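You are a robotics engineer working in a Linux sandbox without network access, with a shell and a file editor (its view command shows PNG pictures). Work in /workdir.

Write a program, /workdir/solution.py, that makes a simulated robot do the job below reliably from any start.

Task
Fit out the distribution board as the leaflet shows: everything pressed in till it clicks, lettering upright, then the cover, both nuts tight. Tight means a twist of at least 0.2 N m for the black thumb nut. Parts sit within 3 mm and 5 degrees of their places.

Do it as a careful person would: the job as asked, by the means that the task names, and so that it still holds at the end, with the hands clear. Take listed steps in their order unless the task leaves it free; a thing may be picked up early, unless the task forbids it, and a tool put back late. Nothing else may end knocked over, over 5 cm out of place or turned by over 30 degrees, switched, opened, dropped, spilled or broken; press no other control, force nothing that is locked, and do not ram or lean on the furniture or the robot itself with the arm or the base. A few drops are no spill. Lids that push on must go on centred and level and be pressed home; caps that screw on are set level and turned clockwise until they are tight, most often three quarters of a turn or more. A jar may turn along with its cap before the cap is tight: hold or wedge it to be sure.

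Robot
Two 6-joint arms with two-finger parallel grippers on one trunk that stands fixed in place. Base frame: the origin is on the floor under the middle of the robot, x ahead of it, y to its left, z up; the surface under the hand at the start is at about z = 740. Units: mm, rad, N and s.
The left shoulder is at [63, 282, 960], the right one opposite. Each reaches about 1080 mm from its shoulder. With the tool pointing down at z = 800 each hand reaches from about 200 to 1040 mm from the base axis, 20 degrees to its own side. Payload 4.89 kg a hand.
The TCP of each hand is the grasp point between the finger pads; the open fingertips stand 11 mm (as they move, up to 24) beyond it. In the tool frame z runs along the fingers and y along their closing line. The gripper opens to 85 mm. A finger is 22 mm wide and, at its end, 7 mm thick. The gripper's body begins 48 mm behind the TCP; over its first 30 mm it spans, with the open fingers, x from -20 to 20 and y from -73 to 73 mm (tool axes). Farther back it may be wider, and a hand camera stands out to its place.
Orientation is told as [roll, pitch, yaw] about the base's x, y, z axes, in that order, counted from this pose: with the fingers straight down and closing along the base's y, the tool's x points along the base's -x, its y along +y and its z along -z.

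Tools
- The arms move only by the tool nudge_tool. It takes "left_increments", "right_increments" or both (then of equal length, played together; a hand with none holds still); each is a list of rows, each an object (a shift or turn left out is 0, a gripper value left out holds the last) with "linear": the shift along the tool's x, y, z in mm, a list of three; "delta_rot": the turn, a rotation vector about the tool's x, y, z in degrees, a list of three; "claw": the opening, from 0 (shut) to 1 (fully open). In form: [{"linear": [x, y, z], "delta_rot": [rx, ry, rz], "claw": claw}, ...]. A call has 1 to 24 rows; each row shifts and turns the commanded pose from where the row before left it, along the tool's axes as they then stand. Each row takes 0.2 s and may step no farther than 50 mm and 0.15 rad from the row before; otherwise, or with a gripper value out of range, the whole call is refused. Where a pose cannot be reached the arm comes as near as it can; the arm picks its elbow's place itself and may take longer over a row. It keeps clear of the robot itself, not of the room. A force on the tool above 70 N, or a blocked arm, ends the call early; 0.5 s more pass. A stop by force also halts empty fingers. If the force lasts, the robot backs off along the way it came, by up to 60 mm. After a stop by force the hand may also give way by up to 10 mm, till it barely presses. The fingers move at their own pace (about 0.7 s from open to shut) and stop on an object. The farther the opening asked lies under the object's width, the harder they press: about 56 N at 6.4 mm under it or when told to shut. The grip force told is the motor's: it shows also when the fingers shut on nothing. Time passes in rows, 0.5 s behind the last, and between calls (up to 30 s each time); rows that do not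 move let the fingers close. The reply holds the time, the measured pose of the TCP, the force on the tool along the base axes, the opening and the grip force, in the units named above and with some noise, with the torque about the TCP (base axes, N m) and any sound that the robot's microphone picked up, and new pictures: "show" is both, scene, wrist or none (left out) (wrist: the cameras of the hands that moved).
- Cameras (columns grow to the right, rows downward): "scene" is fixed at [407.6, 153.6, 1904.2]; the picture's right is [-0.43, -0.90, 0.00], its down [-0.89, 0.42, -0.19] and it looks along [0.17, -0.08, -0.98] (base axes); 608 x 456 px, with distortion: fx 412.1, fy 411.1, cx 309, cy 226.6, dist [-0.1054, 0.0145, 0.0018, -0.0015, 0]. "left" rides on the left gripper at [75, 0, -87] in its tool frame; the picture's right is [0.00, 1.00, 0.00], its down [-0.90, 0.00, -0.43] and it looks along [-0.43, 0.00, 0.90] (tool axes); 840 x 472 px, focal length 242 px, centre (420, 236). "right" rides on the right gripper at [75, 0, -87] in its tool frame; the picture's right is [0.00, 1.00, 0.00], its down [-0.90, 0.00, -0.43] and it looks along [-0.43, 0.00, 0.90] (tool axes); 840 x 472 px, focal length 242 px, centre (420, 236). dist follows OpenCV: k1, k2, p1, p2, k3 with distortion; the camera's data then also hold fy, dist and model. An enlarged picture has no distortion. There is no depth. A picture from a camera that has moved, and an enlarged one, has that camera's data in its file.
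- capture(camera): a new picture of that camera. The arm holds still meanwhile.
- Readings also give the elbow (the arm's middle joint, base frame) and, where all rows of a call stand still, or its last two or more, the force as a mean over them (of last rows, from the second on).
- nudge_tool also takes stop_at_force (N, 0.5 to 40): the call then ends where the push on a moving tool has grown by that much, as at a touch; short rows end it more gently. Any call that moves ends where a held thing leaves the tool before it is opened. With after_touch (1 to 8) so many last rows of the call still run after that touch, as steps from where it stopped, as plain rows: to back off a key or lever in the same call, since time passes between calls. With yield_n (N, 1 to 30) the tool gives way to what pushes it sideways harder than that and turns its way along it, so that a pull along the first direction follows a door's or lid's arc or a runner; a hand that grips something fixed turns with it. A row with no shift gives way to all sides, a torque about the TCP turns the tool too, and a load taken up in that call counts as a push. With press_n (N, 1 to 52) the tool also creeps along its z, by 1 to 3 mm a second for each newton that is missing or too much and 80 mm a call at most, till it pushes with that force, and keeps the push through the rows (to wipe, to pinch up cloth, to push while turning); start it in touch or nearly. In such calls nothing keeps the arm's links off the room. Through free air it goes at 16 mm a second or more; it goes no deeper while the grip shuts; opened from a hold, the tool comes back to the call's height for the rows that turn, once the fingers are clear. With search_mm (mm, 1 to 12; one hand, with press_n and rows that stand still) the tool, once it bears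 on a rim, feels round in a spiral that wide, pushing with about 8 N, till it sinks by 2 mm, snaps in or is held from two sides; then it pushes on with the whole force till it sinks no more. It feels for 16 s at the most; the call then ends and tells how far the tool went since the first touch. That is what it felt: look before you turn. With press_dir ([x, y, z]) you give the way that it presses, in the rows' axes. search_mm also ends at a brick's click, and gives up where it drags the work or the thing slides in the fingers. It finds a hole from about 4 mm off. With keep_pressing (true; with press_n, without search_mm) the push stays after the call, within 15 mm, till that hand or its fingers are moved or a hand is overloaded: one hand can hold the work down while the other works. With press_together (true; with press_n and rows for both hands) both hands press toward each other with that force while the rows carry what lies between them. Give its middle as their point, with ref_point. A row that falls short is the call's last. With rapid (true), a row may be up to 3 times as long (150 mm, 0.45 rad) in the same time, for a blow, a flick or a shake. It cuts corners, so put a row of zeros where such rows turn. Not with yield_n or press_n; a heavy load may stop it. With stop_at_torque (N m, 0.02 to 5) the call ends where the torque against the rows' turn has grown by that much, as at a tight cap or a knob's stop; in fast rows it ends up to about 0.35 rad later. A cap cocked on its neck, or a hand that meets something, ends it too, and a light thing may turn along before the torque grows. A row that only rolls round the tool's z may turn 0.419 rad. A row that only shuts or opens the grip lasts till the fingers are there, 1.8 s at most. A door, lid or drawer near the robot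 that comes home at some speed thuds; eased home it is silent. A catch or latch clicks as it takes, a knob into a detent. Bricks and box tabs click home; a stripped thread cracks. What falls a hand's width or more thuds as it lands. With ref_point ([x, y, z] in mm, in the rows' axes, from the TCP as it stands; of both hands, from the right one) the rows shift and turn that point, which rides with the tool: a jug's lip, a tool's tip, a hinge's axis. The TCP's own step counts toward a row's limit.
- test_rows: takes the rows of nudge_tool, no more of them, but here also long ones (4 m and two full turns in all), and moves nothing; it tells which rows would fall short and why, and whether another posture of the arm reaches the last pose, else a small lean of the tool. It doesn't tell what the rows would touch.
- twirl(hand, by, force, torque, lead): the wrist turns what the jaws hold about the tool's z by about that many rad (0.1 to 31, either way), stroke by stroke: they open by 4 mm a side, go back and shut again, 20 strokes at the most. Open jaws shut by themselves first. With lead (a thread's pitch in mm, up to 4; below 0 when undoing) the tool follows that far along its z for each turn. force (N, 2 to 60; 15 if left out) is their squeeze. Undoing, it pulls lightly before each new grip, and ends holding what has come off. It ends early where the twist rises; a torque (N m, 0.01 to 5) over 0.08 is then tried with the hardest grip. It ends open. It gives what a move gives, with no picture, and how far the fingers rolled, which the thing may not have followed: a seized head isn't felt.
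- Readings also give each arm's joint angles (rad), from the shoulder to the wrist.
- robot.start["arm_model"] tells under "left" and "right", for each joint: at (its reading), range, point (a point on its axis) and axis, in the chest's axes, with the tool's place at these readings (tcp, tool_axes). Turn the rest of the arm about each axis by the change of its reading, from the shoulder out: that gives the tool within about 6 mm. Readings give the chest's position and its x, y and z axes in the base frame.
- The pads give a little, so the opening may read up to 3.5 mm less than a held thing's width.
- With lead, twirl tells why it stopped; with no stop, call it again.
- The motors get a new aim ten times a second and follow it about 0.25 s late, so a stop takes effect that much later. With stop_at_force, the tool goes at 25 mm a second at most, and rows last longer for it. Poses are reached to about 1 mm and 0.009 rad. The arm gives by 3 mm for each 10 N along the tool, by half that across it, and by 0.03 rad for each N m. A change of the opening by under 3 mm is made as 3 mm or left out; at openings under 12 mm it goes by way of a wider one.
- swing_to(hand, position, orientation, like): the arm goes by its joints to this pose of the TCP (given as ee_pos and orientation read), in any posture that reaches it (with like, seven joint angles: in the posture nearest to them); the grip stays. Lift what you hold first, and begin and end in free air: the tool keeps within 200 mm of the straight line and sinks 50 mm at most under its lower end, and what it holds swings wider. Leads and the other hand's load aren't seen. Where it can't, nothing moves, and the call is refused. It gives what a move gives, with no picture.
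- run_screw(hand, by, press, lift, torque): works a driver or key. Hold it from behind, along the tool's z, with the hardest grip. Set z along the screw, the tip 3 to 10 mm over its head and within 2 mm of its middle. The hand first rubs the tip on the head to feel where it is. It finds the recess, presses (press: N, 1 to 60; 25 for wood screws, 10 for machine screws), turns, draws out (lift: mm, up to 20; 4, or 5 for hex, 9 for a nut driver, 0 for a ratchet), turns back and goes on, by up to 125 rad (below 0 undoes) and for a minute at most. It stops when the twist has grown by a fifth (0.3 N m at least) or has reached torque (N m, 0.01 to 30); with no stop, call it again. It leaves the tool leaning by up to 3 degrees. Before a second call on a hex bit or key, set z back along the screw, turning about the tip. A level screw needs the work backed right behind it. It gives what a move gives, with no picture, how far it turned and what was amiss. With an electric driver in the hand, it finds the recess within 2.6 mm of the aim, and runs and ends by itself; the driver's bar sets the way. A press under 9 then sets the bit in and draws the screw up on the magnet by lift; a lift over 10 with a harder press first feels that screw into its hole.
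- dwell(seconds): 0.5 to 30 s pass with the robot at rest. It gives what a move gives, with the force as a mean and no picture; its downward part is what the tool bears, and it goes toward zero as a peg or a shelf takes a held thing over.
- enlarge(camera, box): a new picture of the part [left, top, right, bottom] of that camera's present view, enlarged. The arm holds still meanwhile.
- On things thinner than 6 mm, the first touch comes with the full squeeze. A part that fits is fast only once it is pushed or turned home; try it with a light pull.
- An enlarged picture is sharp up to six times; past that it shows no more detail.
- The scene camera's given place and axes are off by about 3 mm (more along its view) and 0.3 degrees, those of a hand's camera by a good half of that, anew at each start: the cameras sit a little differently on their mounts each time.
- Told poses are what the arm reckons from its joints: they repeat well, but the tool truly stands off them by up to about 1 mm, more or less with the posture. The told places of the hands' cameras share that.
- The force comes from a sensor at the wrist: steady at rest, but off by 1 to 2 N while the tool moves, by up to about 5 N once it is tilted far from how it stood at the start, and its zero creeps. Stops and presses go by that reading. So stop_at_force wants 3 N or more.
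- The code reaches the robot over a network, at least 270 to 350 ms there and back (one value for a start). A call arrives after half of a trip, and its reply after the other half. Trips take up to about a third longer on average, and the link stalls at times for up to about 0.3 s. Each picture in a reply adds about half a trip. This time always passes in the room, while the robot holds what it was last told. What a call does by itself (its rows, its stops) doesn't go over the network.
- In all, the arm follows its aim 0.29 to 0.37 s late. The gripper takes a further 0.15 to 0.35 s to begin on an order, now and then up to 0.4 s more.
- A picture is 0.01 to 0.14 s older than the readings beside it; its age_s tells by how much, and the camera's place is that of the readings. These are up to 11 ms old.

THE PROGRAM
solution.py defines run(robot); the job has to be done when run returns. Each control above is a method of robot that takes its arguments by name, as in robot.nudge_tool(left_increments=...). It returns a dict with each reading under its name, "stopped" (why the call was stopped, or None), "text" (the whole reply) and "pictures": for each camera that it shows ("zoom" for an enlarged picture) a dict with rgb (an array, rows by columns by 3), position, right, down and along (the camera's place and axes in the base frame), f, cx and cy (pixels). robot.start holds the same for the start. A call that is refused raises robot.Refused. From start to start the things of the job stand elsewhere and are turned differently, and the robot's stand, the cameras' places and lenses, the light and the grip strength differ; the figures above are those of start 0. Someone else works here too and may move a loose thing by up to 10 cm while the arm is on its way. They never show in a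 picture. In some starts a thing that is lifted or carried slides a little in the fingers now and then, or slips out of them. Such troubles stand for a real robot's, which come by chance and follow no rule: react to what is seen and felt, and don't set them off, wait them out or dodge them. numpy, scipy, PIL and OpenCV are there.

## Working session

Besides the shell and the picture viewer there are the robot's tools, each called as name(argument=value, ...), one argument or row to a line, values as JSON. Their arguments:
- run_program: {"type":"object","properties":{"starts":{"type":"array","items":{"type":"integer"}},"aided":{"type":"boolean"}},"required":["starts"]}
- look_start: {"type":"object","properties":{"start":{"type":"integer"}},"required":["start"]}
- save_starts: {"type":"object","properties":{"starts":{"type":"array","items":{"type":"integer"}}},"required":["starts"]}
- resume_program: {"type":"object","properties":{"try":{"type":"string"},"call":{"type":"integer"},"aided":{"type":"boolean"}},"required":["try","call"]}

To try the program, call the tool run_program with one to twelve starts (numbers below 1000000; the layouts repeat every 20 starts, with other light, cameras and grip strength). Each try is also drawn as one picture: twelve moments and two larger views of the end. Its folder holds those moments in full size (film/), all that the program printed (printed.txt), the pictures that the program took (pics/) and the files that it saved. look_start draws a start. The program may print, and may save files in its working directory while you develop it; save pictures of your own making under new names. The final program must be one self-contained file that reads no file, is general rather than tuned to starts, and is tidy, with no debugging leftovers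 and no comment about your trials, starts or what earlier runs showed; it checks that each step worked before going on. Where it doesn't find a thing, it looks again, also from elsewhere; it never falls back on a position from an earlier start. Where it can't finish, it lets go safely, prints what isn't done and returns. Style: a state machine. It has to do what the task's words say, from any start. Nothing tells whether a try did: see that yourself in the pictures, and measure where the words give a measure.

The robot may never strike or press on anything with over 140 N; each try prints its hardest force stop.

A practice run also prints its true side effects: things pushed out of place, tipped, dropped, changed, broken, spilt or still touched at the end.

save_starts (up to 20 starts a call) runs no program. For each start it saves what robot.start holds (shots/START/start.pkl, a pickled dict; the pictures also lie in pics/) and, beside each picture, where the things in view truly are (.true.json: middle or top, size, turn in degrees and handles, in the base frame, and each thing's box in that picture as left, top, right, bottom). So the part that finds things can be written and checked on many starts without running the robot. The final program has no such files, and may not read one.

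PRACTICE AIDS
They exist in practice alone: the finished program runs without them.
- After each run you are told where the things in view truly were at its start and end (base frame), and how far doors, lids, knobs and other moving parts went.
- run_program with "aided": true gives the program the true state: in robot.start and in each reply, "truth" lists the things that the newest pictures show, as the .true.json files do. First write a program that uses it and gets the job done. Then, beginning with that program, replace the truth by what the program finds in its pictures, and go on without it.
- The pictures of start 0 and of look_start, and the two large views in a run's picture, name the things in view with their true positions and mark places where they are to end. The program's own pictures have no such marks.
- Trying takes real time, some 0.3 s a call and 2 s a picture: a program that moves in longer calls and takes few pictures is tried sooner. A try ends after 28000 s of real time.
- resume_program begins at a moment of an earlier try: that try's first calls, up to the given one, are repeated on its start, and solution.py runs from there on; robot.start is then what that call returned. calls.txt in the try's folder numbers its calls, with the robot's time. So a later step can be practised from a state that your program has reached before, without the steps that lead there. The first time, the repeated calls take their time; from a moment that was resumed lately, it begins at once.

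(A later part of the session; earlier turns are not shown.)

```bash
cd /workdir; cat src/60_job.py
```

```text
# ------------------------------------------------------------------- the job

BIG_THINGS = [BOARD, LEAFLET, COVER]
PARTS = [CARTON, NEUTRAL_BAR, EARTH_BAR, MAIN_SWITCH, SURGE_BASE, CARTRIDGE, TRIP, *BREAKERS.values()]
DARK_PARTS = [BUSBAR, NUT, NUT]
SURVEY_HEIGHT = TABLE + 310
SURVEY_STATIONS = (((520, 130), (825, 170), (825, 430), (520, 400)), ((430, 60), (700, 60), (760, 310), (600, 500)))
WIDE = (140, 0, 700, 315)
TRIES, TROUBLES = 14, 25
NUT_TWIST, NUT_PITCH = 0.4, 1.0


def around(point, radius):
    return point + radius * np.array(corners(1, 1, [0]))


def levelled(kind, T):
    """T set square on the table, if it is about so."""
    rest = kind.rest_near(T)
    centre = carry(T, kind.shape.centre)
    height = TABLE + carry(rest, kind.shape.centre)[2]
    if angle(rest[2, :3], T[2, :3]) > 6 or abs(centre[2] - height) > 4:
        return T
    R = aligning(T[:3, :3] @ rest[2, :3], Z) @ T[:3, :3]
    return pose((*centre[:2], height) - R @ kind.shape.centre, R)


class Job:
    """The state machine: each state is a method that does one thing, checks it and returns the next state."""

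    def __init__(self, robot):
        self.robot = robot
        readings = dict(robot.start)
        self.hands = [Hand(side, robot, readings) for side in ("left", "right")]
        self.room = Room()
        self.steps = None
        self.surveys = self.tries = self.misses = self.troubles = 0
        self.thing = self.move = self.seat = self.reason = None
        self.tight = self.let_go_in_seat = False

    def run(self, state):
        while state and self.troubles < TROUBLES + 3:
            try:
                state = state()
            except (Dropped, Blocked, NoWay, self.robot.Refused) as trouble:
                self.troubles += 1
                state = self.after_drop if isinstance(trouble, Dropped) else self.back_off
                if self.troubles >= TROUBLES or self.reason:
                    state = self.fail("the arms kept being stopped")
        if self.steps == []:
            print("The board is fitted out.")
        else:
            left = ", ".join(step.kind.name for step in self.steps) if self.steps else "everything"
            print(f"Not done, because {self.reason}. Still to fit: {left}.")

    def fail(self, reason):
        self.reason = self.reason or reason
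        return self.finish

    # -- moving about

    def other(self, hand):
        return self.hands[hand is self.hands[0]]

    def obstacles(self, hand):
        other = self.other(hand)
        held = [self.thing] if hand.load else []
        return self.room.obstacles(*held) + other.blocks.at(other.pose) + other.links(other.pose[None])

    def travel(self, hand, goal, park_other=True):
        if park_other:
            self.park(self.other(hand))
        ways = route(hand, goal, self.obstacles(hand))
        if ways is None:
            raise NoWay
        for way in ways:
            hand.go(way)

    def park(self, hand):
        goal = pose((450, hand.sign * 500, TABLE + 340), DOWN)
        if apart(hand.pose, goal)[0] > 30:
            self.travel(hand, goal, park_other=False)

    # -- looking

    def refind(self, thing, view):
        """Fits a loose thing anew in a close view. Tells whether it is still about where it was."""
        kind, known = thing.kind, self.room.known(thing)
        found = refit(kind, levelled(kind, thing.T), [view], slack((4, 4, 0.8), (0.5, 0.5, 5)), (5, 2.5, 1.2, 0.8), known)
        if found.quality > 0.55 and found.count > 15:
            thing.T = found.T
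            return True
        return False

    def review(self, view, *without):
        """Notes which of the other loose things in this view are gone from their places."""
        for thing in self.room.loose:
            shape = thing.kind.shape
            if thing in without or thing.lost or view.scale(thing.centre) < 0.9:
                continue
            if view.holds(view.project(carry(thing.T, shape.edges[0]))).mean() > 0.6:
                found = fit(shape, thing.T, [view], slack(2.5, 1.5), (4, 2), self.room.known(thing))
                thing.lost = found.count > 40 and found.quality < 0.3

    def search_for(self, views, area, anyhow, least):
        """Looks for lost things in these views."""
        evidence = [Evidence(view, self.room.known()) for view in views]
        for group in (BIG_THINGS, PARTS, DARK_PARTS):
            wanted = [thing for thing in self.room.loose if thing.lost and thing.kind in group]
            for kind, T in search([thing.kind for thing in wanted], evidence, self.room.known(), area, anyhow, least):
                thing = next(thing for thing in wanted if thing.lost and thing.kind is kind)
                thing.T, thing.lost, thing.sure = levelled(kind, T), False, False

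    def find_board(self, views):
        """Finds the mat and the big things on it. Tells whether the board is among them."""
        room, evidence = self.room, [Evidence(view) for view in views]
        room.mat = mat_outline(evidence)
        found = dict(search(BIG_THINGS, evidence, [], room.mat))
        room.board = found.get(BOARD)
        room.loose = [Thing(kind, found.get(kind), kind not in found) for kind in BIG_THINGS + PARTS + DARK_PARTS
                      if kind is not BOARD]
        return BOARD in found

    # -- states: finding out what there is

    def survey(self):
        """Looks the whole mat over from above, and finds what is not yet known."""
        room, views, first = self.room, [], self.room.board is None
        for hand in self.hands:
            hand.grip(OPEN)
            calibrated = not first
            for x, y in SURVEY_STATIONS[self.surveys % 2]:
                self.travel(hand, pose((x, hand.sign * y, SURVEY_HEIGHT), DOWN))
                calibrated = calibrated or hand.calibrate()
                views.append(hand.picture(WIDE))
        self.travel(hand, pose((480, -40, SURVEY_HEIGHT), turn(Y, -42) @ DOWN))
        views.append(hand.picture((210, 40, 630, 276)))
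        self.surveys += 1
        if first and not self.find_board(views):
            return self.survey if self.surveys < 3 else self.fail("the board was not found")
        for view in views * (not first):
            self.review(view)
        self.search_for(views, room.mat, not first, 0.45 if first else 0.55)
        if any(thing.lost for thing in room.loose if thing.kind is not CARTON) and self.surveys < 2:
            return self.survey
        return self.choose if self.steps else self.read_leaflet

    def read_leaflet(self):
        leaflet = next(thing for thing in self.room.loose if thing.kind is LEAFLET)
        if leaflet.lost:
            return self.fail("the leaflet was not found")
        sheet = leaflet.T @ SHEET
        panel = carry(sheet, PLAN_STRIPS.mean(0))
        elsewhere = viewpoints(self.hands, panel, sheet[:3, 2], self.room.obstacles(), self.room.known(leaflet), (150, 220))
        for hand, tool in itertools.chain([(self.hands[1], None)], itertools.islice(elsewhere, 3)):
            if tool is not None:
                self.travel(hand, tool)
            view = hand.look(carry(leaflet.T, LEAFLET.shape.points))
            sheet = fit(LEAFLET.shape, leaflet.T, [view], slack(3, 1), (4, 2, 1), self.room.known(leaflet)).T @ SHEET
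            if order := read_breaker_order(hand.look(carry(sheet, PLAN_PANEL)), sheet):
                self.steps = leaflet_steps(order)
                return self.choose
        return self.fail("the leaflet could not be read")

    def choose(self):
        """Takes up the leaflet's next step."""
        self.let_go_in_seat = False
        if not self.steps:
            return self.finish
        step = self.steps[0]
        seat = (self.room.board @ step.seat)[:3, 3]
        self.thing = min((thing for thing in self.room.loose if thing.kind is step.kind),
                         key=lambda thing: np.inf if thing.lost else np.linalg.norm(thing.centre - seat))
        self.tries += 1
        if self.tries > TRIES:
            return self.fail(f"the {step.kind.name} could not be fitted")
        if any(thing.lost and thing.T is not None for thing in self.room.loose):
            return self.seek
        if self.thing.lost:
            return self.survey if self.surveys < 6 else self.fail(f"the {step.kind.name} was not found")
        return self.identify if step.kind.mark and not self.thing.sure else self.plan

    def seek(self):
        """Looks from several sides round the place where a lost thing was last."""
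        thing = next(thing for thing in self.room.loose if thing.lost and thing.T is not None)
        point, views = np.append(thing.centre[:2], TABLE + 20), []
        area = np.clip(point[:2] + [[-180], [180]], *WORK_AREA)
        for hand, tool in itertools.islice(viewpoints(self.hands, point, Z, self.room.obstacles(), [], (220, 290)), 4):
            self.travel(hand, tool)
            hand.grip(OPEN)
            views.append(hand.look(around(point, 170)))
            self.review(views[-1])
            if len(views) > 1:
                self.search_for(views, area, True, 0.96 - 0.12 * len(views))
            if not thing.lost:
                return self.choose
        thing.T = None
        return self.choose

    def identify(self):
        """Finds which way round a nearly symmetric part lies, by looking for its mark."""
        thing, room = self.thing, self.room
        point, normal, colour = thing.kind.mark
        doubtful = list(range(len(thing.kind.twins) + 1))
        untried = list(doubtful)
        while untried and len(doubtful) > 1:
            V = thing.kind.variants(thing.T)[untried.pop(0)]
            sights = viewpoints(self.hands, carry(V, point), V[:3, :3] @ normal, room.obstacles(), room.known(thing),
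                                (110, 150, 210))
            hand, tool = next(sights, (None, None))
            if hand is None:
                continue
            self.travel(hand, tool)
            view = hand.look(around(thing.centre, 90))
            if not self.refind(thing, view):
                thing.lost = True
                return self.choose
            variants = thing.kind.variants(thing.T)
            signs = {i: mark_shows(view, thing.kind, variants[i], room.known(thing)) for i in doubtful}
            doubtful = [i for i in doubtful if signs[i]] or [i for i in doubtful if signs[i] is None] or doubtful
            untried = [i for i in untried if i in doubtful]
        thing.T, thing.sure = thing.kind.variants(thing.T)[doubtful[0]], len(doubtful) == 1
        return self.plan

    # -- states: fetching a part

    def plan(self):
        """Chooses the next move: of the part itself, or of another that hems it in."""
        thing, seat = self.thing, self.steps[0].seat
        planner = Planner(self.room, self.hands, thing, seat)
        self.move = planner.next_move(thing.T) or planner.move_aside(thing.T, (0, 12, -12))
        for other in self.room.loose:
            if (not self.move and other is not thing and other.kind.grips and not other.lost
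                    and np.linalg.norm(other.centre - thing.centre) < other.kind.shape.radius + 130
                    and Planner(self.room, self.hands, thing, seat, other).move_aside(thing.T)):
                self.move = Planner(self.room, self.hands, other, seat).move_aside(other.T)
                self.thing = other if self.move else thing
        self.move = self.move or planner.move_aside(thing.T, (24, -24, 36, -36))
        if not self.move:
            return self.fail(f"the {thing.kind.name} lies where the fingers cannot take it")
        self.seat = inverse(self.room.board) @ self.move.target
        return self.approach

    def grasp_pose(self):
        return twisted(self.thing.kind, self.thing.T, self.move.twist) @ self.move.G

    def approach(self):
        """Stands off the part and looks whether it still lies as planned."""
        thing, move, hand = self.thing, self.move, self.move.hand
        self.travel(hand, self.grasp_pose() @ WAY_IN[-1])
        hand.grip(OPEN)
        view = hand.look(around(thing.centre, thing.kind.shape.radius + 60))
        planned = thing.T
        thing.lost = not self.refind(thing, view)
        self.review(view, thing)
        if thing.kind.twins and not thing.kind.mark and not thing.lost:
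            thing.T = best_variant(thing.kind, thing.T, [Evidence(view, self.room.known(thing))])
        if any(t.lost and t.T is not None for t in self.room.loose) or max(apart(planned, thing.T)) > 10:
            return self.choose
        if clearance(hand, self.grasp_pose()[None], move.opening, move.width, self.room.obstacles(thing))[0] < 0.3:
            return self.choose
        return self.grasp

    def grasp(self):
        thing, move, hand = self.thing, self.move, self.move.hand
        tool = self.grasp_pose()
        hand.grip(move.opening)
        hand.creep(tool @ pose(-35 * Z))
        hand.settle(tool @ pose(-35 * Z), tip(move.width) * Z, 0.5)
        if hand.feel(tool, 3, 5) and apart(hand.pose, tool)[0] > 2.5:
            raise Blocked
        hand.grip(0)
        if not -4 < hand.opening - move.width < 2.5 + abs(move.twist) / 3:
            hand.grip(move.opening)
            raise Blocked
        G = inverse(twisted(thing.kind, thing.T, move.twist)) @ hand.pose
        G[:3, :3] = aligning(G[:3, 1], move.G[:3, 1]) @ G[:3, :3]
        hand.load = Load(thing.kind.shape, G @ pose((move.G[:3, 3] - G[:3, 3]) @ G[:3, 1] * Y), hand.opening)
        hand.go(shifted(hand.pose, 15 * Z), 5)
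        hand.go(shifted(hand.pose, 45 * Z), 20)
        return self.bring if move.fitting else self.set_down

    def see_load(self, points):
        """Takes a picture and finds in it how the part lies in the fingers. Returns it, or None if the part isn't seen."""
        hand, shape = self.move.hand, self.thing.kind.shape
        view = hand.look(np.vstack([carry(hand.held_pose, shape.points), points]))
        axes, known = hand.pose[:3, :3], self.room.known(self.thing)
        found = fit(shape, hand.held_pose, [view], slack(0.6, 0.2, axes), (2, 1, 0.6), known)
        if found.quality < 0.8:
            slides = [pose((x, 0, z + 15), turn(Y, a)) @ pose(-15 * Z)
                      for x in (-6, 0, 6) for z in (-5, 0, 6, 12, 18) for a in (-24, -12, 0, 12, 24)]
            prior = slack((3, 0.6, 3), (0.5, 3, 0.5), axes)
            rough = [fit(shape, hand.pose @ slide @ inverse(hand.load.G), [view], prior, (4, 2)) for slide in slides]
            again = fit(shape, max(rough, key=Fit.support).T, [view], prior, (1.5, 0.8, 0.6), known)
            found = again if again.support() > found.support() + 0.06 else found
        if found.quality < 0.45:
            return None
        hand.load.G = inverse(found.T) @ hand.pose
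        view.hidden.append((shape, found.T))
        return view

    def set_down(self):
        """Stands the part on the mat and lets go."""
        thing, hand, target = self.thing, self.move.hand, self.move.target
        self.travel(hand, shifted(target, 40 * Z) @ hand.load.G)
        self.see_load(around(carry(target, thing.kind.shape.centre), 40))
        hand.go(shifted(target, 30 * Z) @ hand.load.G, 10)
        if not hand.feel(shifted(target, 4 * Z) @ hand.load.G, 3, 5):
            hand.feel(shifted(target, -14 * Z) @ hand.load.G, 0.8, 4)
        thing.T = levelled(thing.kind, hand.held_pose)
        hand.let_go(min(hand.opening + 12, OPEN))
        hand.go(hand.pose @ pose(-25 * Z), 8)
        hand.go(hand.pose @ pose(-55 * Z), 25)
        return self.choose

    def put_aside(self):
        """Finds a free place for the part in the hand, to take it anew."""
        hand, kind = self.move.hand, self.thing.kind
        planner = Planner(self.room, self.hands, self.thing, self.steps[0].seat)
        for rest in sorted(kind.rests, key=lambda rest: -rest[2, :3] @ hand.held_pose[2, :3])[:2]:
            for target, _ in planner.targets(hand, rest, hand.load.G, hand.load.width):
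                self.move = replace(self.move, target=target, fitting=False)
                return self.set_down
        return self.fail("there is no free place on the mat")

    # -- states: fitting a part

    def over_seat(self, aside, up):
        return self.room.board @ shifted(self.seat, (aside, 0, up)) @ self.move.hand.load.G

    def way_down(self):
        """The height from which the part comes down freely, and how far aside and how low it may come so."""
        hand, obstacles = self.move.hand, self.room.obstacles(self.thing)
        heights = np.arange(120, 9, -3)

        def lowest(aside, room):
            gaps = hand.blocks.at([self.over_seat(aside, up) for up in heights]).gaps(obstacles, 20)
            free = np.minimum.accumulate(gaps.reshape(len(heights), -1).min(1)) > room
            return heights[max(free.sum() - 1, 0)]

        low = min(((aside, lowest(aside, 2.8)) for aside in (0, 4, -4)), key=lambda way: way[1] + 3 * abs(way[0]))
        return lowest(low[0], 15), low

    def see_seat(self):
        """Finds the part in the fingers and the board in one picture."""
        view = self.see_load(carry(self.room.board, np.clip(around(self.seat[:3, 3], 70), -120, 120)))
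        if view is None:
            return False
        found = fit(self.room.assembly, self.room.board, [view], slack((2, 2, 1.5), (0.25, 0.25, 0.6)), (3, 1.5, 0.8, 0.6))
        if found.quality > 0.45:
            self.room.board = found.T
        return found.quality > 0.45

    def fingers_fit(self):
        hand = self.move.hand
        return clearance(hand, self.over_seat(0, 0)[None], release_opening(hand.load.width), hand.load.width,
                         self.room.obstacles(self.thing))[0] > -0.3

    def bring(self):
        """Carries the part over its seat."""
        high, (aside, _) = self.way_down()
        self.travel(self.move.hand, self.over_seat(aside, high))
        self.misses = 0
        return self.insert if self.see_seat() and self.fingers_fit() else self.put_aside

    def insert(self):
        """Lowers the part into its seat till it bears."""
        hand, step = self.move.hand, self.steps[0]
        _, (aside, low) = self.way_down()
        hand.clicks = 0
        hand.go(self.over_seat(aside, max(low, self.height())), 10)
        if hand.feel(self.over_seat(aside, low), 5, 6) or not self.see_seat() or not self.fingers_fit():
            return self.lift_out
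        if aside:
            hand.feel(self.over_seat(0, low), 2, 8)
        hand.settle(self.over_seat(0, low), inverse(hand.load.G)[:3, 3])
        if step.kind is NUT:
            return self.thread
        hand.feel(self.over_seat(0, min(low, step.bears + 1)), 2.5, 6)
        for force in (6, 14):
            if self.height() > step.bears - 1 and not hand.clicks:
                hand.feel(shifted(hand.pose, -(self.height() - step.bears + 4 + force / 2) * Z), 1, force)
        return self.lift_out if self.height() > step.bears + 0.5 else self.press

    def height(self):
        """How far the part in the hand stands above its seat."""
        return (inverse(self.room.board @ self.seat) @ self.move.hand.held_pose)[2, 3]

    def lift_out(self):
        """Draws a part that does not go in back out, for another go or to take it anew."""
        hand = self.move.hand
        hand.go(shifted(hand.pose, (self.way_down()[0] - self.height()) * Z), 6)
        self.misses += 1
        return self.insert if self.misses < 3 and self.see_seat() and self.fingers_fit() else self.put_aside

    def press(self):
        """Pushes the part home till it clicks."""
        hand = self.move.hand
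        hand.push((12,) if self.thing.kind is COVER else (20,) if self.thing.kind is BUSBAR else (24, 38, 52))
        self.thing.T, self.let_go_in_seat = hand.held_pose, True
        hand.let_go(release_opening(hand.load.width))
        return self.verify

    def push(self):
        """Pushes a part that lies loose in its seat home with the shut fingertips."""
        hand, seat = self.move.hand, self.room.board @ self.steps[0].seat
        tools = np.array([seat @ pose(self.steps[0].push_at, turn(Z, yaw) @ DOWN) @ pose(-tip(0) * Z)
                          for yaw in range(0, 360, 90)])
        obstacles = self.room.obstacles(self.thing) + self.thing.kind.shape.blocks.at(shifted(seat, -3 * Z))
        tool = tools[np.argmax(clearance(hand, tools, 0, 0, obstacles) - strain(hand, tools))]
        self.misses += 1
        hand.grip(0)
        self.travel(hand, tool @ pose(-50 * Z))
        hand.settle(tool @ pose(-50 * Z), tip(0) * Z, 0.5)
        hand.feel(tool, 3, 5)
        hand.push((24, 38, 52))
        return self.verify

    def thread(self):
        """Feels the nut onto its stud, round about if it comes down on the stud's end."""
        hand, bears = self.move.hand, self.steps[0].bears
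        hand.feel(self.over_seat(0, 4.5), 1, 4)
        if self.height() > bears:
            hand.send([{}] * 24, press_n=8, search_mm=3)
            hand.send([{}] * 5, press_n=1)
        return self.screw if self.height() < bears else self.lift_out

    def screw(self):
        """Runs the nut down its stud till the wrist feels the twist that is asked for."""
        hand, stopped = self.move.hand, None
        hand.load, self.tight, self.let_go_in_seat = None, False, True
        for _ in range(4):
            stopped = stopped or hand.twirl(25, NUT_TWIST, NUT_PITCH)
        self.tight = "torque" in (stopped or "")
        self.thing.T = hand.pose @ inverse(self.move.G)
        return self.verify

    def screw_on(self):
        """Takes hold again of a nut that is on its stud but not yet tight."""
        hand = self.move.hand
        self.misses += 1
        tool = pose(self.thing.T[:3, 3], (self.room.board @ self.seat)[:3, :3]) @ self.move.G
        hand.grip(self.move.opening)
        hand.go(tool @ pose(-30 * Z), 10)
        hand.settle(tool @ pose(-30 * Z), tip(self.move.width) * Z, 0.5)
        hand.creep(tool, 3)
        return self.screw

    def verify(self):
        """Draws the hand back and looks whether the part sits in its place."""
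        hand, thing, room, step = self.move.hand, self.thing, self.room, self.steps[0]
        hand.go(hand.pose @ pose(-25 * Z), 6)
        hand.go(hand.pose @ pose(-50 * Z), 25)
        hand.grip(OPEN)
        shape, seat = thing.kind.shape, room.board @ self.seat
        view = hand.look(np.vstack([carry(seat, shape.points), around(seat[:3, 3], 60)]))
        board = fit(room.assembly, room.board, [view], slack(1.5, 0.3), (2, 1, 0.6), [(shape, seat)]).T
        seat = board @ self.seat
        prior = slack((0.1, 0.1, 3), (1, 1, 8)) if thing.kind is NUT else slack(2, 2)
        found = max((refit(thing.kind, shifted(seat, up * Z), [view], prior, (3, 1.5, 0.8, 0.6), [(room.assembly, board)])
                     for up in (0, 5)), key=Fit.support)
        *aside, up = (inverse(seat) @ found.T)[:3, 3]
        on_seat = found.quality > 0.5 and np.hypot(*aside) < 2.5 and angle(found.T[:3, 2], seat[:3, 2]) < 4
        if hand.clicks or on_seat and up < 2.5 and (thing.kind is COVER or thing.kind is NUT and self.tight):
            room.note_fitted(thing, self.seat)
            self.steps.pop(0)
            self.tries = 0
            return self.choose
        thing.T = found.T if found.quality > 0.5 else thing.T
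        if self.misses < 3 and step.push_at:
            return self.push
        return self.screw_on if self.misses < 3 and on_seat and thing.kind is NUT else self.choose

    # -- states: when something goes wrong

    def after_drop(self):
        """Sets down what the fingers have caught again, or has the part looked for."""
        hand = self.move.hand
        self.thing.T = hand.held_pose
        load, hand.load = hand.load, None
        hand.grip(0)
        if hand.opening > 3:
            hand.load = replace(load, width=hand.opening)
            return self.put_aside
        self.thing.lost = True
        hand.go(shifted(hand.pose, 60 * Z), 20)
        return self.choose

    def back_off(self):
        """Draws back from an unexpected touch, and has what lies there looked at anew."""
        for hand in self.hands:
            if not hand.load and 3 < hand.opening < OPEN - 8 and hand.reading("grasp_force") > 10:
                hand.grip(hand.opening + 7)
            if hand.pose[2, 3] < TABLE + 160:
                hand.go(shifted(hand.pose, 70 * Z) if hand.load else hand.pose @ pose(-70 * Z), 10)
        if any(hand.load for hand in self.hands):
            return self.put_aside
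        if self.let_go_in_seat:
            return self.verify
        if self.thing in self.room.loose and self.thing.T is not None:
            self.thing.lost = True
            if self.move:
                self.room.failed_grasps.append(self.grasp_pose())
        return self.choose if self.steps is not None else self.survey

    def finish(self):
        """Lowers a part that is still held till it stands, lets go, and takes the hands away."""
        for hand in self.hands:
            if hand.load:
                hand.feel(shifted(hand.pose, (TABLE - hand.pose[2, 3]) * Z), 5, 5)
                hand.let_go(min(hand.opening + 12, OPEN))
                hand.go(hand.pose @ pose(-60 * Z), 10)
        for hand in self.hands:
            self.park(hand)


def run(robot):
    job = Job(robot)
    job.run(job.survey)
```

```bash
cd /workdir; cat src/50_plan.py src/45_room.py
```

```text
# ------------------------------------------------------------------ planning

STANDOFF = 90.0
STEEPEST = np.cos(np.radians(66))
WAY_IN = np.array([pose(-back * Z) for back in (0, 20, 45, STANDOFF)])
WAY_UP = np.array([pose(up * Z) for up in (20, 45, STANDOFF)])


@dataclass
class Grasps:
    """Tool poses in a part's frame that share a grip, with how poor a hold each gives."""
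    G: np.ndarray
    cost: np.ndarray
    width: float
    fitting: bool


@lru_cache(None)
def grasps_of(kind):
    """For each grip, the ways to lay the fingers on it that keep the gripper off the rest of the part."""
    found = []
    for number, stretch in enumerate(kind.grips):
        frame, (half_x, half_width, half_z) = stretch.poses[0], stretch.halves[0]
        width = round(2 * half_width, 1)
        turns = np.array([pose(R=turn(Y, a) @ turn(Z, b)) for a in range(0, 360, 10) for b in (0, 180)])
        depths = [*np.arange(-3, 2, 0.8), *np.arange(2, 22, 1.5)]
        shifts = np.array([pose((x, 0, z)) for x in range(-9, 10, 3) for z in depths])
        tips = (turns[:, None] @ shifts).reshape(-1, 4, 4)
        cells = (np.arange(12) + 0.5) / 6 - 1
        face = np.array([(u * half_x, 0, v * half_z) for u in cells for v in cells])
        across, _, along = ((face - tips[:, None, :3, 3]) @ tips[:, :3, :3]).transpose(2, 0, 1)
        touching = (np.abs(across) < 10) & (along < -0.5) & (along > -30)
        area = touching.mean(1) * 4 * half_x * half_z
        off_centre = np.linalg.norm(touching @ face / np.maximum(touching.sum(1), 1)[:, None], axis=1)
        cost = (5 * np.maximum(0, 1 - area / min(330, 3.4 * half_x * half_z)) + 0.08 * off_centre
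                + 0.3 * np.maximum(0, -along.max(1)) + 0.03 * np.abs(across.mean(1)))
        fitting = number < kind.fitting_grips
        G = frame @ tips[area > 65] @ pose(-tip(width) * Z)
        body = kind.shape.blocks
        apart_from_grip = body.gaps(block([frame[:3, 3]]), 1) > 0
        body = Blocks(body.poses[apart_from_grip], body.halves[apart_from_grip])
        gaps = gripper_blocks(min(width + 8, OPEN), width + 2.2).at(G).gaps(body, 1)
        clear = gaps.reshape(len(G), -1).min(1) > 0.9
        found.append(Grasps(G[clear], cost[area > 65][clear] + 0.3 * (not fitting), width, fitting))
    return found


def clearance(hand, tools, opening, width, obstacles):
    """For each tool pose: the least gap to anything there and on the ways in and up; -inf if out of reach."""
    poses = np.concatenate([tools[:, None] @ WAY_IN, WAY_UP @ tools[:, None]], axis=1)
    reached = hand.reaches(poses.reshape(-1, 4, 4)).reshape(poses.shape[:2]).all(1)
    gaps = np.full(len(tools), -np.inf)
    if reached.any():
        poses = poses[reached].reshape(-1, 4, 4)
        fingers = gripper_blocks(opening, width).at(poses).gaps(obstacles, 6).reshape(reached.sum(), -1)
        links = hand.links(poses).gaps(obstacles, 21).reshape(reached.sum(), -1) - 15
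        gaps[reached] = np.minimum(fingers.min(1), links.min(1))
    return gaps


def strain(hand, tools):
    """How awkward each tool pose is for the arm."""
    return 0.15 * np.abs(hand.rolls(tools)) + np.maximum(0, hand.stretch(tools) - 760) / 40


def above_table(tools, width):
    blocks = gripper_blocks(min(width + 12, OPEN), width)
    poses = tools[:, None] @ blocks.poses
    return (poses[..., 2, 3] - (np.abs(poses[..., 2, :3]) * blocks.halves).sum(2)).min(1) - TABLE


@dataclass
class Move:
    """One pick and place: the part goes to target, which is its seat or a place on the mat.

    G is the tool's pose in the part's frame. The closing fingers turn the part on the mat by twist degrees."""
    hand: Hand
    G: np.ndarray
    width: float
    opening: float
    target: np.ndarray
    fitting: bool
    cost: float
    twist: float = 0.0


def twisted(kind, T, degrees):
    return nudged(T, np.append(0 * Z, np.radians(degrees) * Z), carry(T, kind.shape.centre))


def release_opening(width):
    return min(width + 7, OPEN)


class Planner:
    """Finds the next move that brings a thing nearer to its seat."""

    def __init__(self, room, hands, thing, seat, *ignored):
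        self.hands, self.kind = hands, thing.kind
        self.obstacles = room.obstacles(thing, *ignored)
        self.off_table = Blocks(self.obstacles.poses[1:], self.obstacles.halves[1:])
        self.seats = np.array([room.board @ seat @ pose(R=R) for R in (np.eye(3), *self.kind.alike)])
        self.places = room.free_places(thing)
        self.failed, self.fits = room.failed_grasps, {}

    def next_move(self, T):
        """The first move of the shortest chain of moves to the seat."""
        return next(filter(None, (self.chain(T, stops) for stops in range(4))), None)

    def move_aside(self, T, twists=(0,)):
        """A move to a free place that leaves the thing lying as it does."""
        for twist in twists:
            if moves := list(self.staging_moves(T, [self.kind.rest_near(T)], twist)):
                return min(moves, key=lambda move: move.cost)
        return None

    def chain(self, T, stops):
        if stops == 0:
            return min(self.fitting_moves(T), key=lambda move: move.cost, default=None)
        now = self.kind.rest_near(T)
        rests = [rest for rest in self.kind.rests[:6] if rest is now or rest[2, 2] > T[2, 2] + 0.3]
        rests = [rest for rest in rests if angle(rest[2, :3], T[2, :3]) < 125 and 1 - rest[2, 2] < stops - 0.5]
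        moves = sorted(self.staging_moves(T, rests), key=lambda move: move.cost)
        chains = (replace(move, cost=move.cost + rest.cost) for move in moves[:24 // stops]
                  if (rest := self.chain(move.target, stops - 1)))
        return min(itertools.islice(chains, 3), key=lambda move: move.cost, default=None)

    def picks(self, hand, T, grasps, cost, twist=0):
        """The best few of these grasps that the hand can take at T: index, opening and cost of each."""
        tools = twisted(self.kind, T, twist) @ grasps.G
        usable = np.nonzero(np.isfinite(cost) & (tools[:, 2, 2] < -STEEPEST))[0]
        height = above_table(tools[usable], grasps.width)
        cost = cost[usable] + 0.25 * np.maximum(0, 3 - height) + strain(hand, tools[usable])
        for failed in self.failed:
            close = np.linalg.norm(tools[usable, :3, 3] - failed[:3, 3], axis=1) < 15
            cost += 4 * close * ((tools[usable, :3, :3] * failed[:3, :3]).sum((1, 2)) > 2.9)
        order = [i for i in np.argsort(cost) if height[i] > 1.4]
        best = {}
        for first in range(0, len(order), 100):
            index = np.array(order[first:first + 100])
            if len(best) > 3 or best and cost[index[0]] > min(pick[2] for pick in best.values()) + 1:
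                break
            for spare in (14, 8):
                opening, some = min(grasps.width + spare + abs(twist) / 2, OPEN), tools[usable[index]]
                gaps = clearance(hand, some, opening, grasps.width, self.off_table)
                if twist:
                    to_part = gripper_blocks(opening, opening).at(some).gaps(self.kind.shape.blocks.at(T), 6)
                    gaps = np.minimum(gaps, to_part.reshape(len(some), -1).min(1))
                total = cost[index] + 0.4 * (6 - gaps) + (spare < 14)
                for i, value in zip(usable[index[gaps > 1.5]], total[gaps > 1.5]):
                    way = tuple(np.round(20 * grasps.G[i, :3, 0]))
                    if way not in best or value < best[way][2]:
                        best[way] = (i, opening, value)
        return sorted(best.values(), key=lambda pick: pick[2])[:3]

    def seat_costs(self, hand, grasps):
        """For each grasp: what it costs at the best of the equal seats, and which that is."""
        if (hand, id(grasps)) not in self.fits:
            tilt = np.degrees(np.arccos(np.clip(-grasps.G[:, 2, 2], -1, 1)))
            on_axis = np.hypot(*grasps.G[:, :2, 3].T) < 0.5
            usable = np.nonzero((on_axis & (tilt < 1) if self.kind is NUT else tilt < 35) & (grasps.cost < 4))[0]
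            costs = np.full((len(self.seats), len(tilt)), np.inf)
            for row, seat in zip(costs, self.seats):
                tools = seat @ grasps.G[usable]
                gaps = clearance(hand, tools, release_opening(grasps.width), grasps.width, self.obstacles)
                cost = tilt[usable] / 3 + strain(hand, tools) + 0.25 * np.maximum(0, 2.5 - gaps)
                row[usable] = np.where(gaps > 0.9, cost, np.inf)
            self.fits[hand, id(grasps)] = costs.min(0), costs.argmin(0)
        return self.fits[hand, id(grasps)]

    def fitting_moves(self, T):
        for hand, grasps in itertools.product(self.hands, grasps_of(self.kind)):
            if grasps.fitting and T[2, 2] > 0.5:
                at_seat, seat = self.seat_costs(hand, grasps)
                for i, opening, cost in self.picks(hand, T, grasps, grasps.cost + at_seat):
                    cost += crossing(hand, T)
                    yield Move(hand, grasps.G[i], grasps.width, opening, self.seats[seat[i]], True, cost)

    def staging_moves(self, T, rests, twist=0):
        """Moves to the mat that leave the part in one of these rests."""
        for hand, rest, grasps in itertools.product(self.hands, rests, grasps_of(self.kind)):
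            put = shifted(rest, TABLE * Z) @ grasps.G
            height = above_table(put, grasps.width)
            leans = (1 + put[:, 2, 2]) ** 2 + (1 + (T @ grasps.G)[:, 2, 2]) ** 2
            cost = grasps.cost + 0.25 * np.maximum(0, 4 - height) + 12 * leans
            cost = np.where((put[:, 2, 2] < -STEEPEST) & (height > 2), cost, np.inf)
            for i, opening, cost in self.picks(hand, T, grasps, cost, twist):
                for target, more in self.targets(hand, rest, grasps.G[i], grasps.width):
                    total = cost + more + crossing(hand, T) + 3 * (1 - rest[2, 2])
                    yield Move(hand, grasps.G[i], grasps.width, opening, target, False, total, twist)

    def targets(self, hand, rest, G, width):
        """The best few poses on the mat, well apart in heading, in which the hand can leave the part."""
        if not self.places:
            return
        yaws = np.arange(0, 360, 15)
        pivot = carry(rest, self.kind.shape.centre) * (1, 1, 0)
        poses = spun(rest, pivot, np.array([place for _, place in self.places]), yaws)
        gaps = clearance(hand, poses @ G, min(width + 12, OPEN), width, self.off_table)
        cost = np.repeat([cost for cost, _ in self.places], len(yaws)) + strain(hand, poses @ G) + 0.5 * (6 - gaps)
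        cost = np.where(gaps > 3, cost + crossing(hand, poses), np.inf).reshape(-1, len(yaws))
        for _ in range(3):
            place, yaw = np.unravel_index(cost.argmin(), cost.shape)
            if np.isfinite(cost[place, yaw]):
                yield poses[place * len(yaws) + yaw], cost[place, yaw]
            cost[:, np.cos(np.radians(yaws - yaws[yaw])) > 0.2] = np.inf


def crossing(hand, T):
    """What it costs for a hand to work over on the other's side."""
    return np.maximum(0.0, 60 - hand.sign * T[..., 1, 3]) / 120


def route(hand, goal, obstacles, room=14.0):
    """Poses by which the hand and its load get to the goal with room to spare, or None."""
    start, body = hand.pose, hand.blocks

    def gaps(poses):
        return np.minimum(body.at(poses).gaps(obstacles, room + 1).reshape(len(poses), -1).min(1),
                          hand.links(poses).gaps(obstacles, room + 11).reshape(len(poses), -1).min(1) - 10)

    def raised(T, z, inward):
        return shifted(T, (z - T[2, 3]) * Z + inward * unit((hand.base - T[:3, 3]) * (1, 1, 0)))

    def options():
        yield [goal]
        for more, inward in itertools.product((0, 35, 70, 120, 180, 260), (0, 100)):
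            z = max(start[2, 3], goal[2, 3]) + more
            over = [raised(start, z, inward), raised(goal, z, inward)]
            hub = pose((460, (start[1, 3] + goal[1, 3]) / 2, z), DOWN)
            for ways in (over, [over[0], hub, over[1]]):
                yield ways + [goal]

    ends = np.array([start, goal])
    for ways in options():
        ways = [b for a, b in zip([start, *ways], ways) if max(apart(a, b)) > 1 or b is goal]
        poses = np.vstack([hand.glide(a, b, 12) for a, b in zip([start, *ways], ways)])
        aside = np.linalg.norm(poses[:, None, :2, 3] - ends[:, :2, 3], axis=2)
        needed = np.minimum(room, (gaps(ends) - 0.5 + 0.2 * aside).min(1))
        within = hand.reaches(poses) | (np.linalg.norm(poses[:, :3, 3] - start[:3, 3], axis=1) < 25)
        if within.all() and (gaps(poses) >= needed).all():
            return ways
    return None


def viewpoints(hands, point, normal, obstacles, blockers, heights):
    """Hands and poses from which a camera sees a point that faces along normal: the best first, well apart."""
    offsets = [(r * np.cos(a), r * np.sin(a), up) for r in (0, 70, 130, 190) for up in heights
               for a in np.radians(range(0, 360 if r else 1, 30))]
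    rolls = np.radians(range(-150, 151, 30))
    positions, offers = np.repeat(point + np.array(offsets), len(rolls), axis=0), []
    for hand in hands:
        tools = hand.poses(positions, np.tile(-Z, (len(positions), 1)), np.tile(rolls, len(offsets)))
        cameras = tools @ hand.whole.camera
        sight = point - cameras[:, :3, 3]
        _, down, ahead = (unit(sight)[:, None] @ cameras[:, :3, :3])[:, 0].T
        facing = -unit(sight) @ normal
        cost = np.linalg.norm(sight, axis=1) / 100 + 7 - 3 * facing - 4 * ahead + strain(hand, tools) + crossing(hand, tools)
        usable = hand.reaches(tools) & (facing > 0.4) & (ahead > 0.75) & (down < 0.12) & (down > -0.5)
        offers += [(cost[i], hand, tools[i], cameras[i, :3, 3]) for i in np.nonzero(usable)[0]]
    used = []
    for _, hand, tool, eye in sorted(offers, key=lambda offer: offer[0]):
        rays = unit(point - eye + 4 * np.vstack([np.eye(3), -np.eye(3)]))
        if (all(np.linalg.norm(eye - other) > 110 for other in used)
                and (gripper_blocks(OPEN, OPEN).at(tool) + hand.links(tool[None])).gaps(obstacles).min() > 25
                and all(shape.cast(T, eye, rays)[0].min() > np.linalg.norm(point - eye) - 8 for shape, T in blockers)):
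            used.append(eye)
            yield hand, tool

# ------------------------------------------------------------------ the room

@dataclass(eq=False)
class Thing:
    """A loose thing. lost: it is not at T. sure: it is known which way round it lies."""
    kind: Kind
    T: np.ndarray = None
    lost: bool = False
    sure: bool = False

    @property
    def centre(self):
        return carry(self.T, self.kind.shape.centre)


NEIGHBOURS = (block(corners((0, 1600), (760, 1200), (TABLE, TABLE + 200)))
              + block(corners((0, 1600), (-1200, -760), (TABLE, TABLE + 200)))
              + block(corners((1240, 1600), 1200, (TABLE, TABLE + 300))))
TRUNK = block(corners((-200, 190), 400, (0, 1100)))
UNSEEN = block(corners((0, 1600), 1200, (TABLE, TABLE + 270)))


class Room:
    """What is known of the board, the parts fitted in it and the loose things."""

    def __init__(self):
        self.board = None
        self.assembly = BOARD.shape
        self.fitted = []
        self.loose = []
        self.failed_grasps = []
        self.mat = WORK_AREA

    def note_fitted(self, thing, seat):
        self.loose.remove(thing)
        self.fitted.append((thing.kind.shape, seat))
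        solids = [Solid(carry(seat, s.points), s.colour, s.is_print) for s in thing.kind.shape.solids]
        self.assembly = Shape(self.assembly.solids + solids)

    def loose_shapes(self, *without):
        return [(t.kind.shape, t.T) for t in self.loose if not t.lost and t not in without]

    def known(self, *without):
        """The shapes and poses of all known things but these."""
        built = [(shape, self.board @ seat) for shape, seat in [(BOARD.shape, np.eye(4))] + self.fitted]
        return built + self.loose_shapes(*without)

    def obstacles(self, *without):
        return TABLE_TOP + NEIGHBOURS + TRUNK + (UNSEEN if self.board is None else blocks_of(self.known(*without)))

    def free_places(self, thing, count=10):
        """Places on the mat with room all round, not far from the robot nor from the thing."""
        places = grid(np.clip(self.mat + [[50], [-50]], (380, -500), (800, 500)), 20, TABLE)
        posts = block([(0, 0, 5), (0, 0, 100)]).at(spun(np.eye(4), 0 * Z, places, [0]))
        room = posts.gaps(bounds_of(self.known(thing)), thing.kind.shape.radius + 90) - thing.kind.shape.radius
        cost = np.linalg.norm(places - thing.centre, axis=1) / 300 + np.abs(places[:, 0] - 560) / 250 - room / 25
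        cost[room < 8] = np.inf
        found = []
        while len(found) < count and np.isfinite(cost.min()):
            found.append((cost.min() + 3.6, places[cost.argmin()]))
            cost[np.linalg.norm(places - found[-1][1], axis=1) < 80] = np.inf
        return found
```

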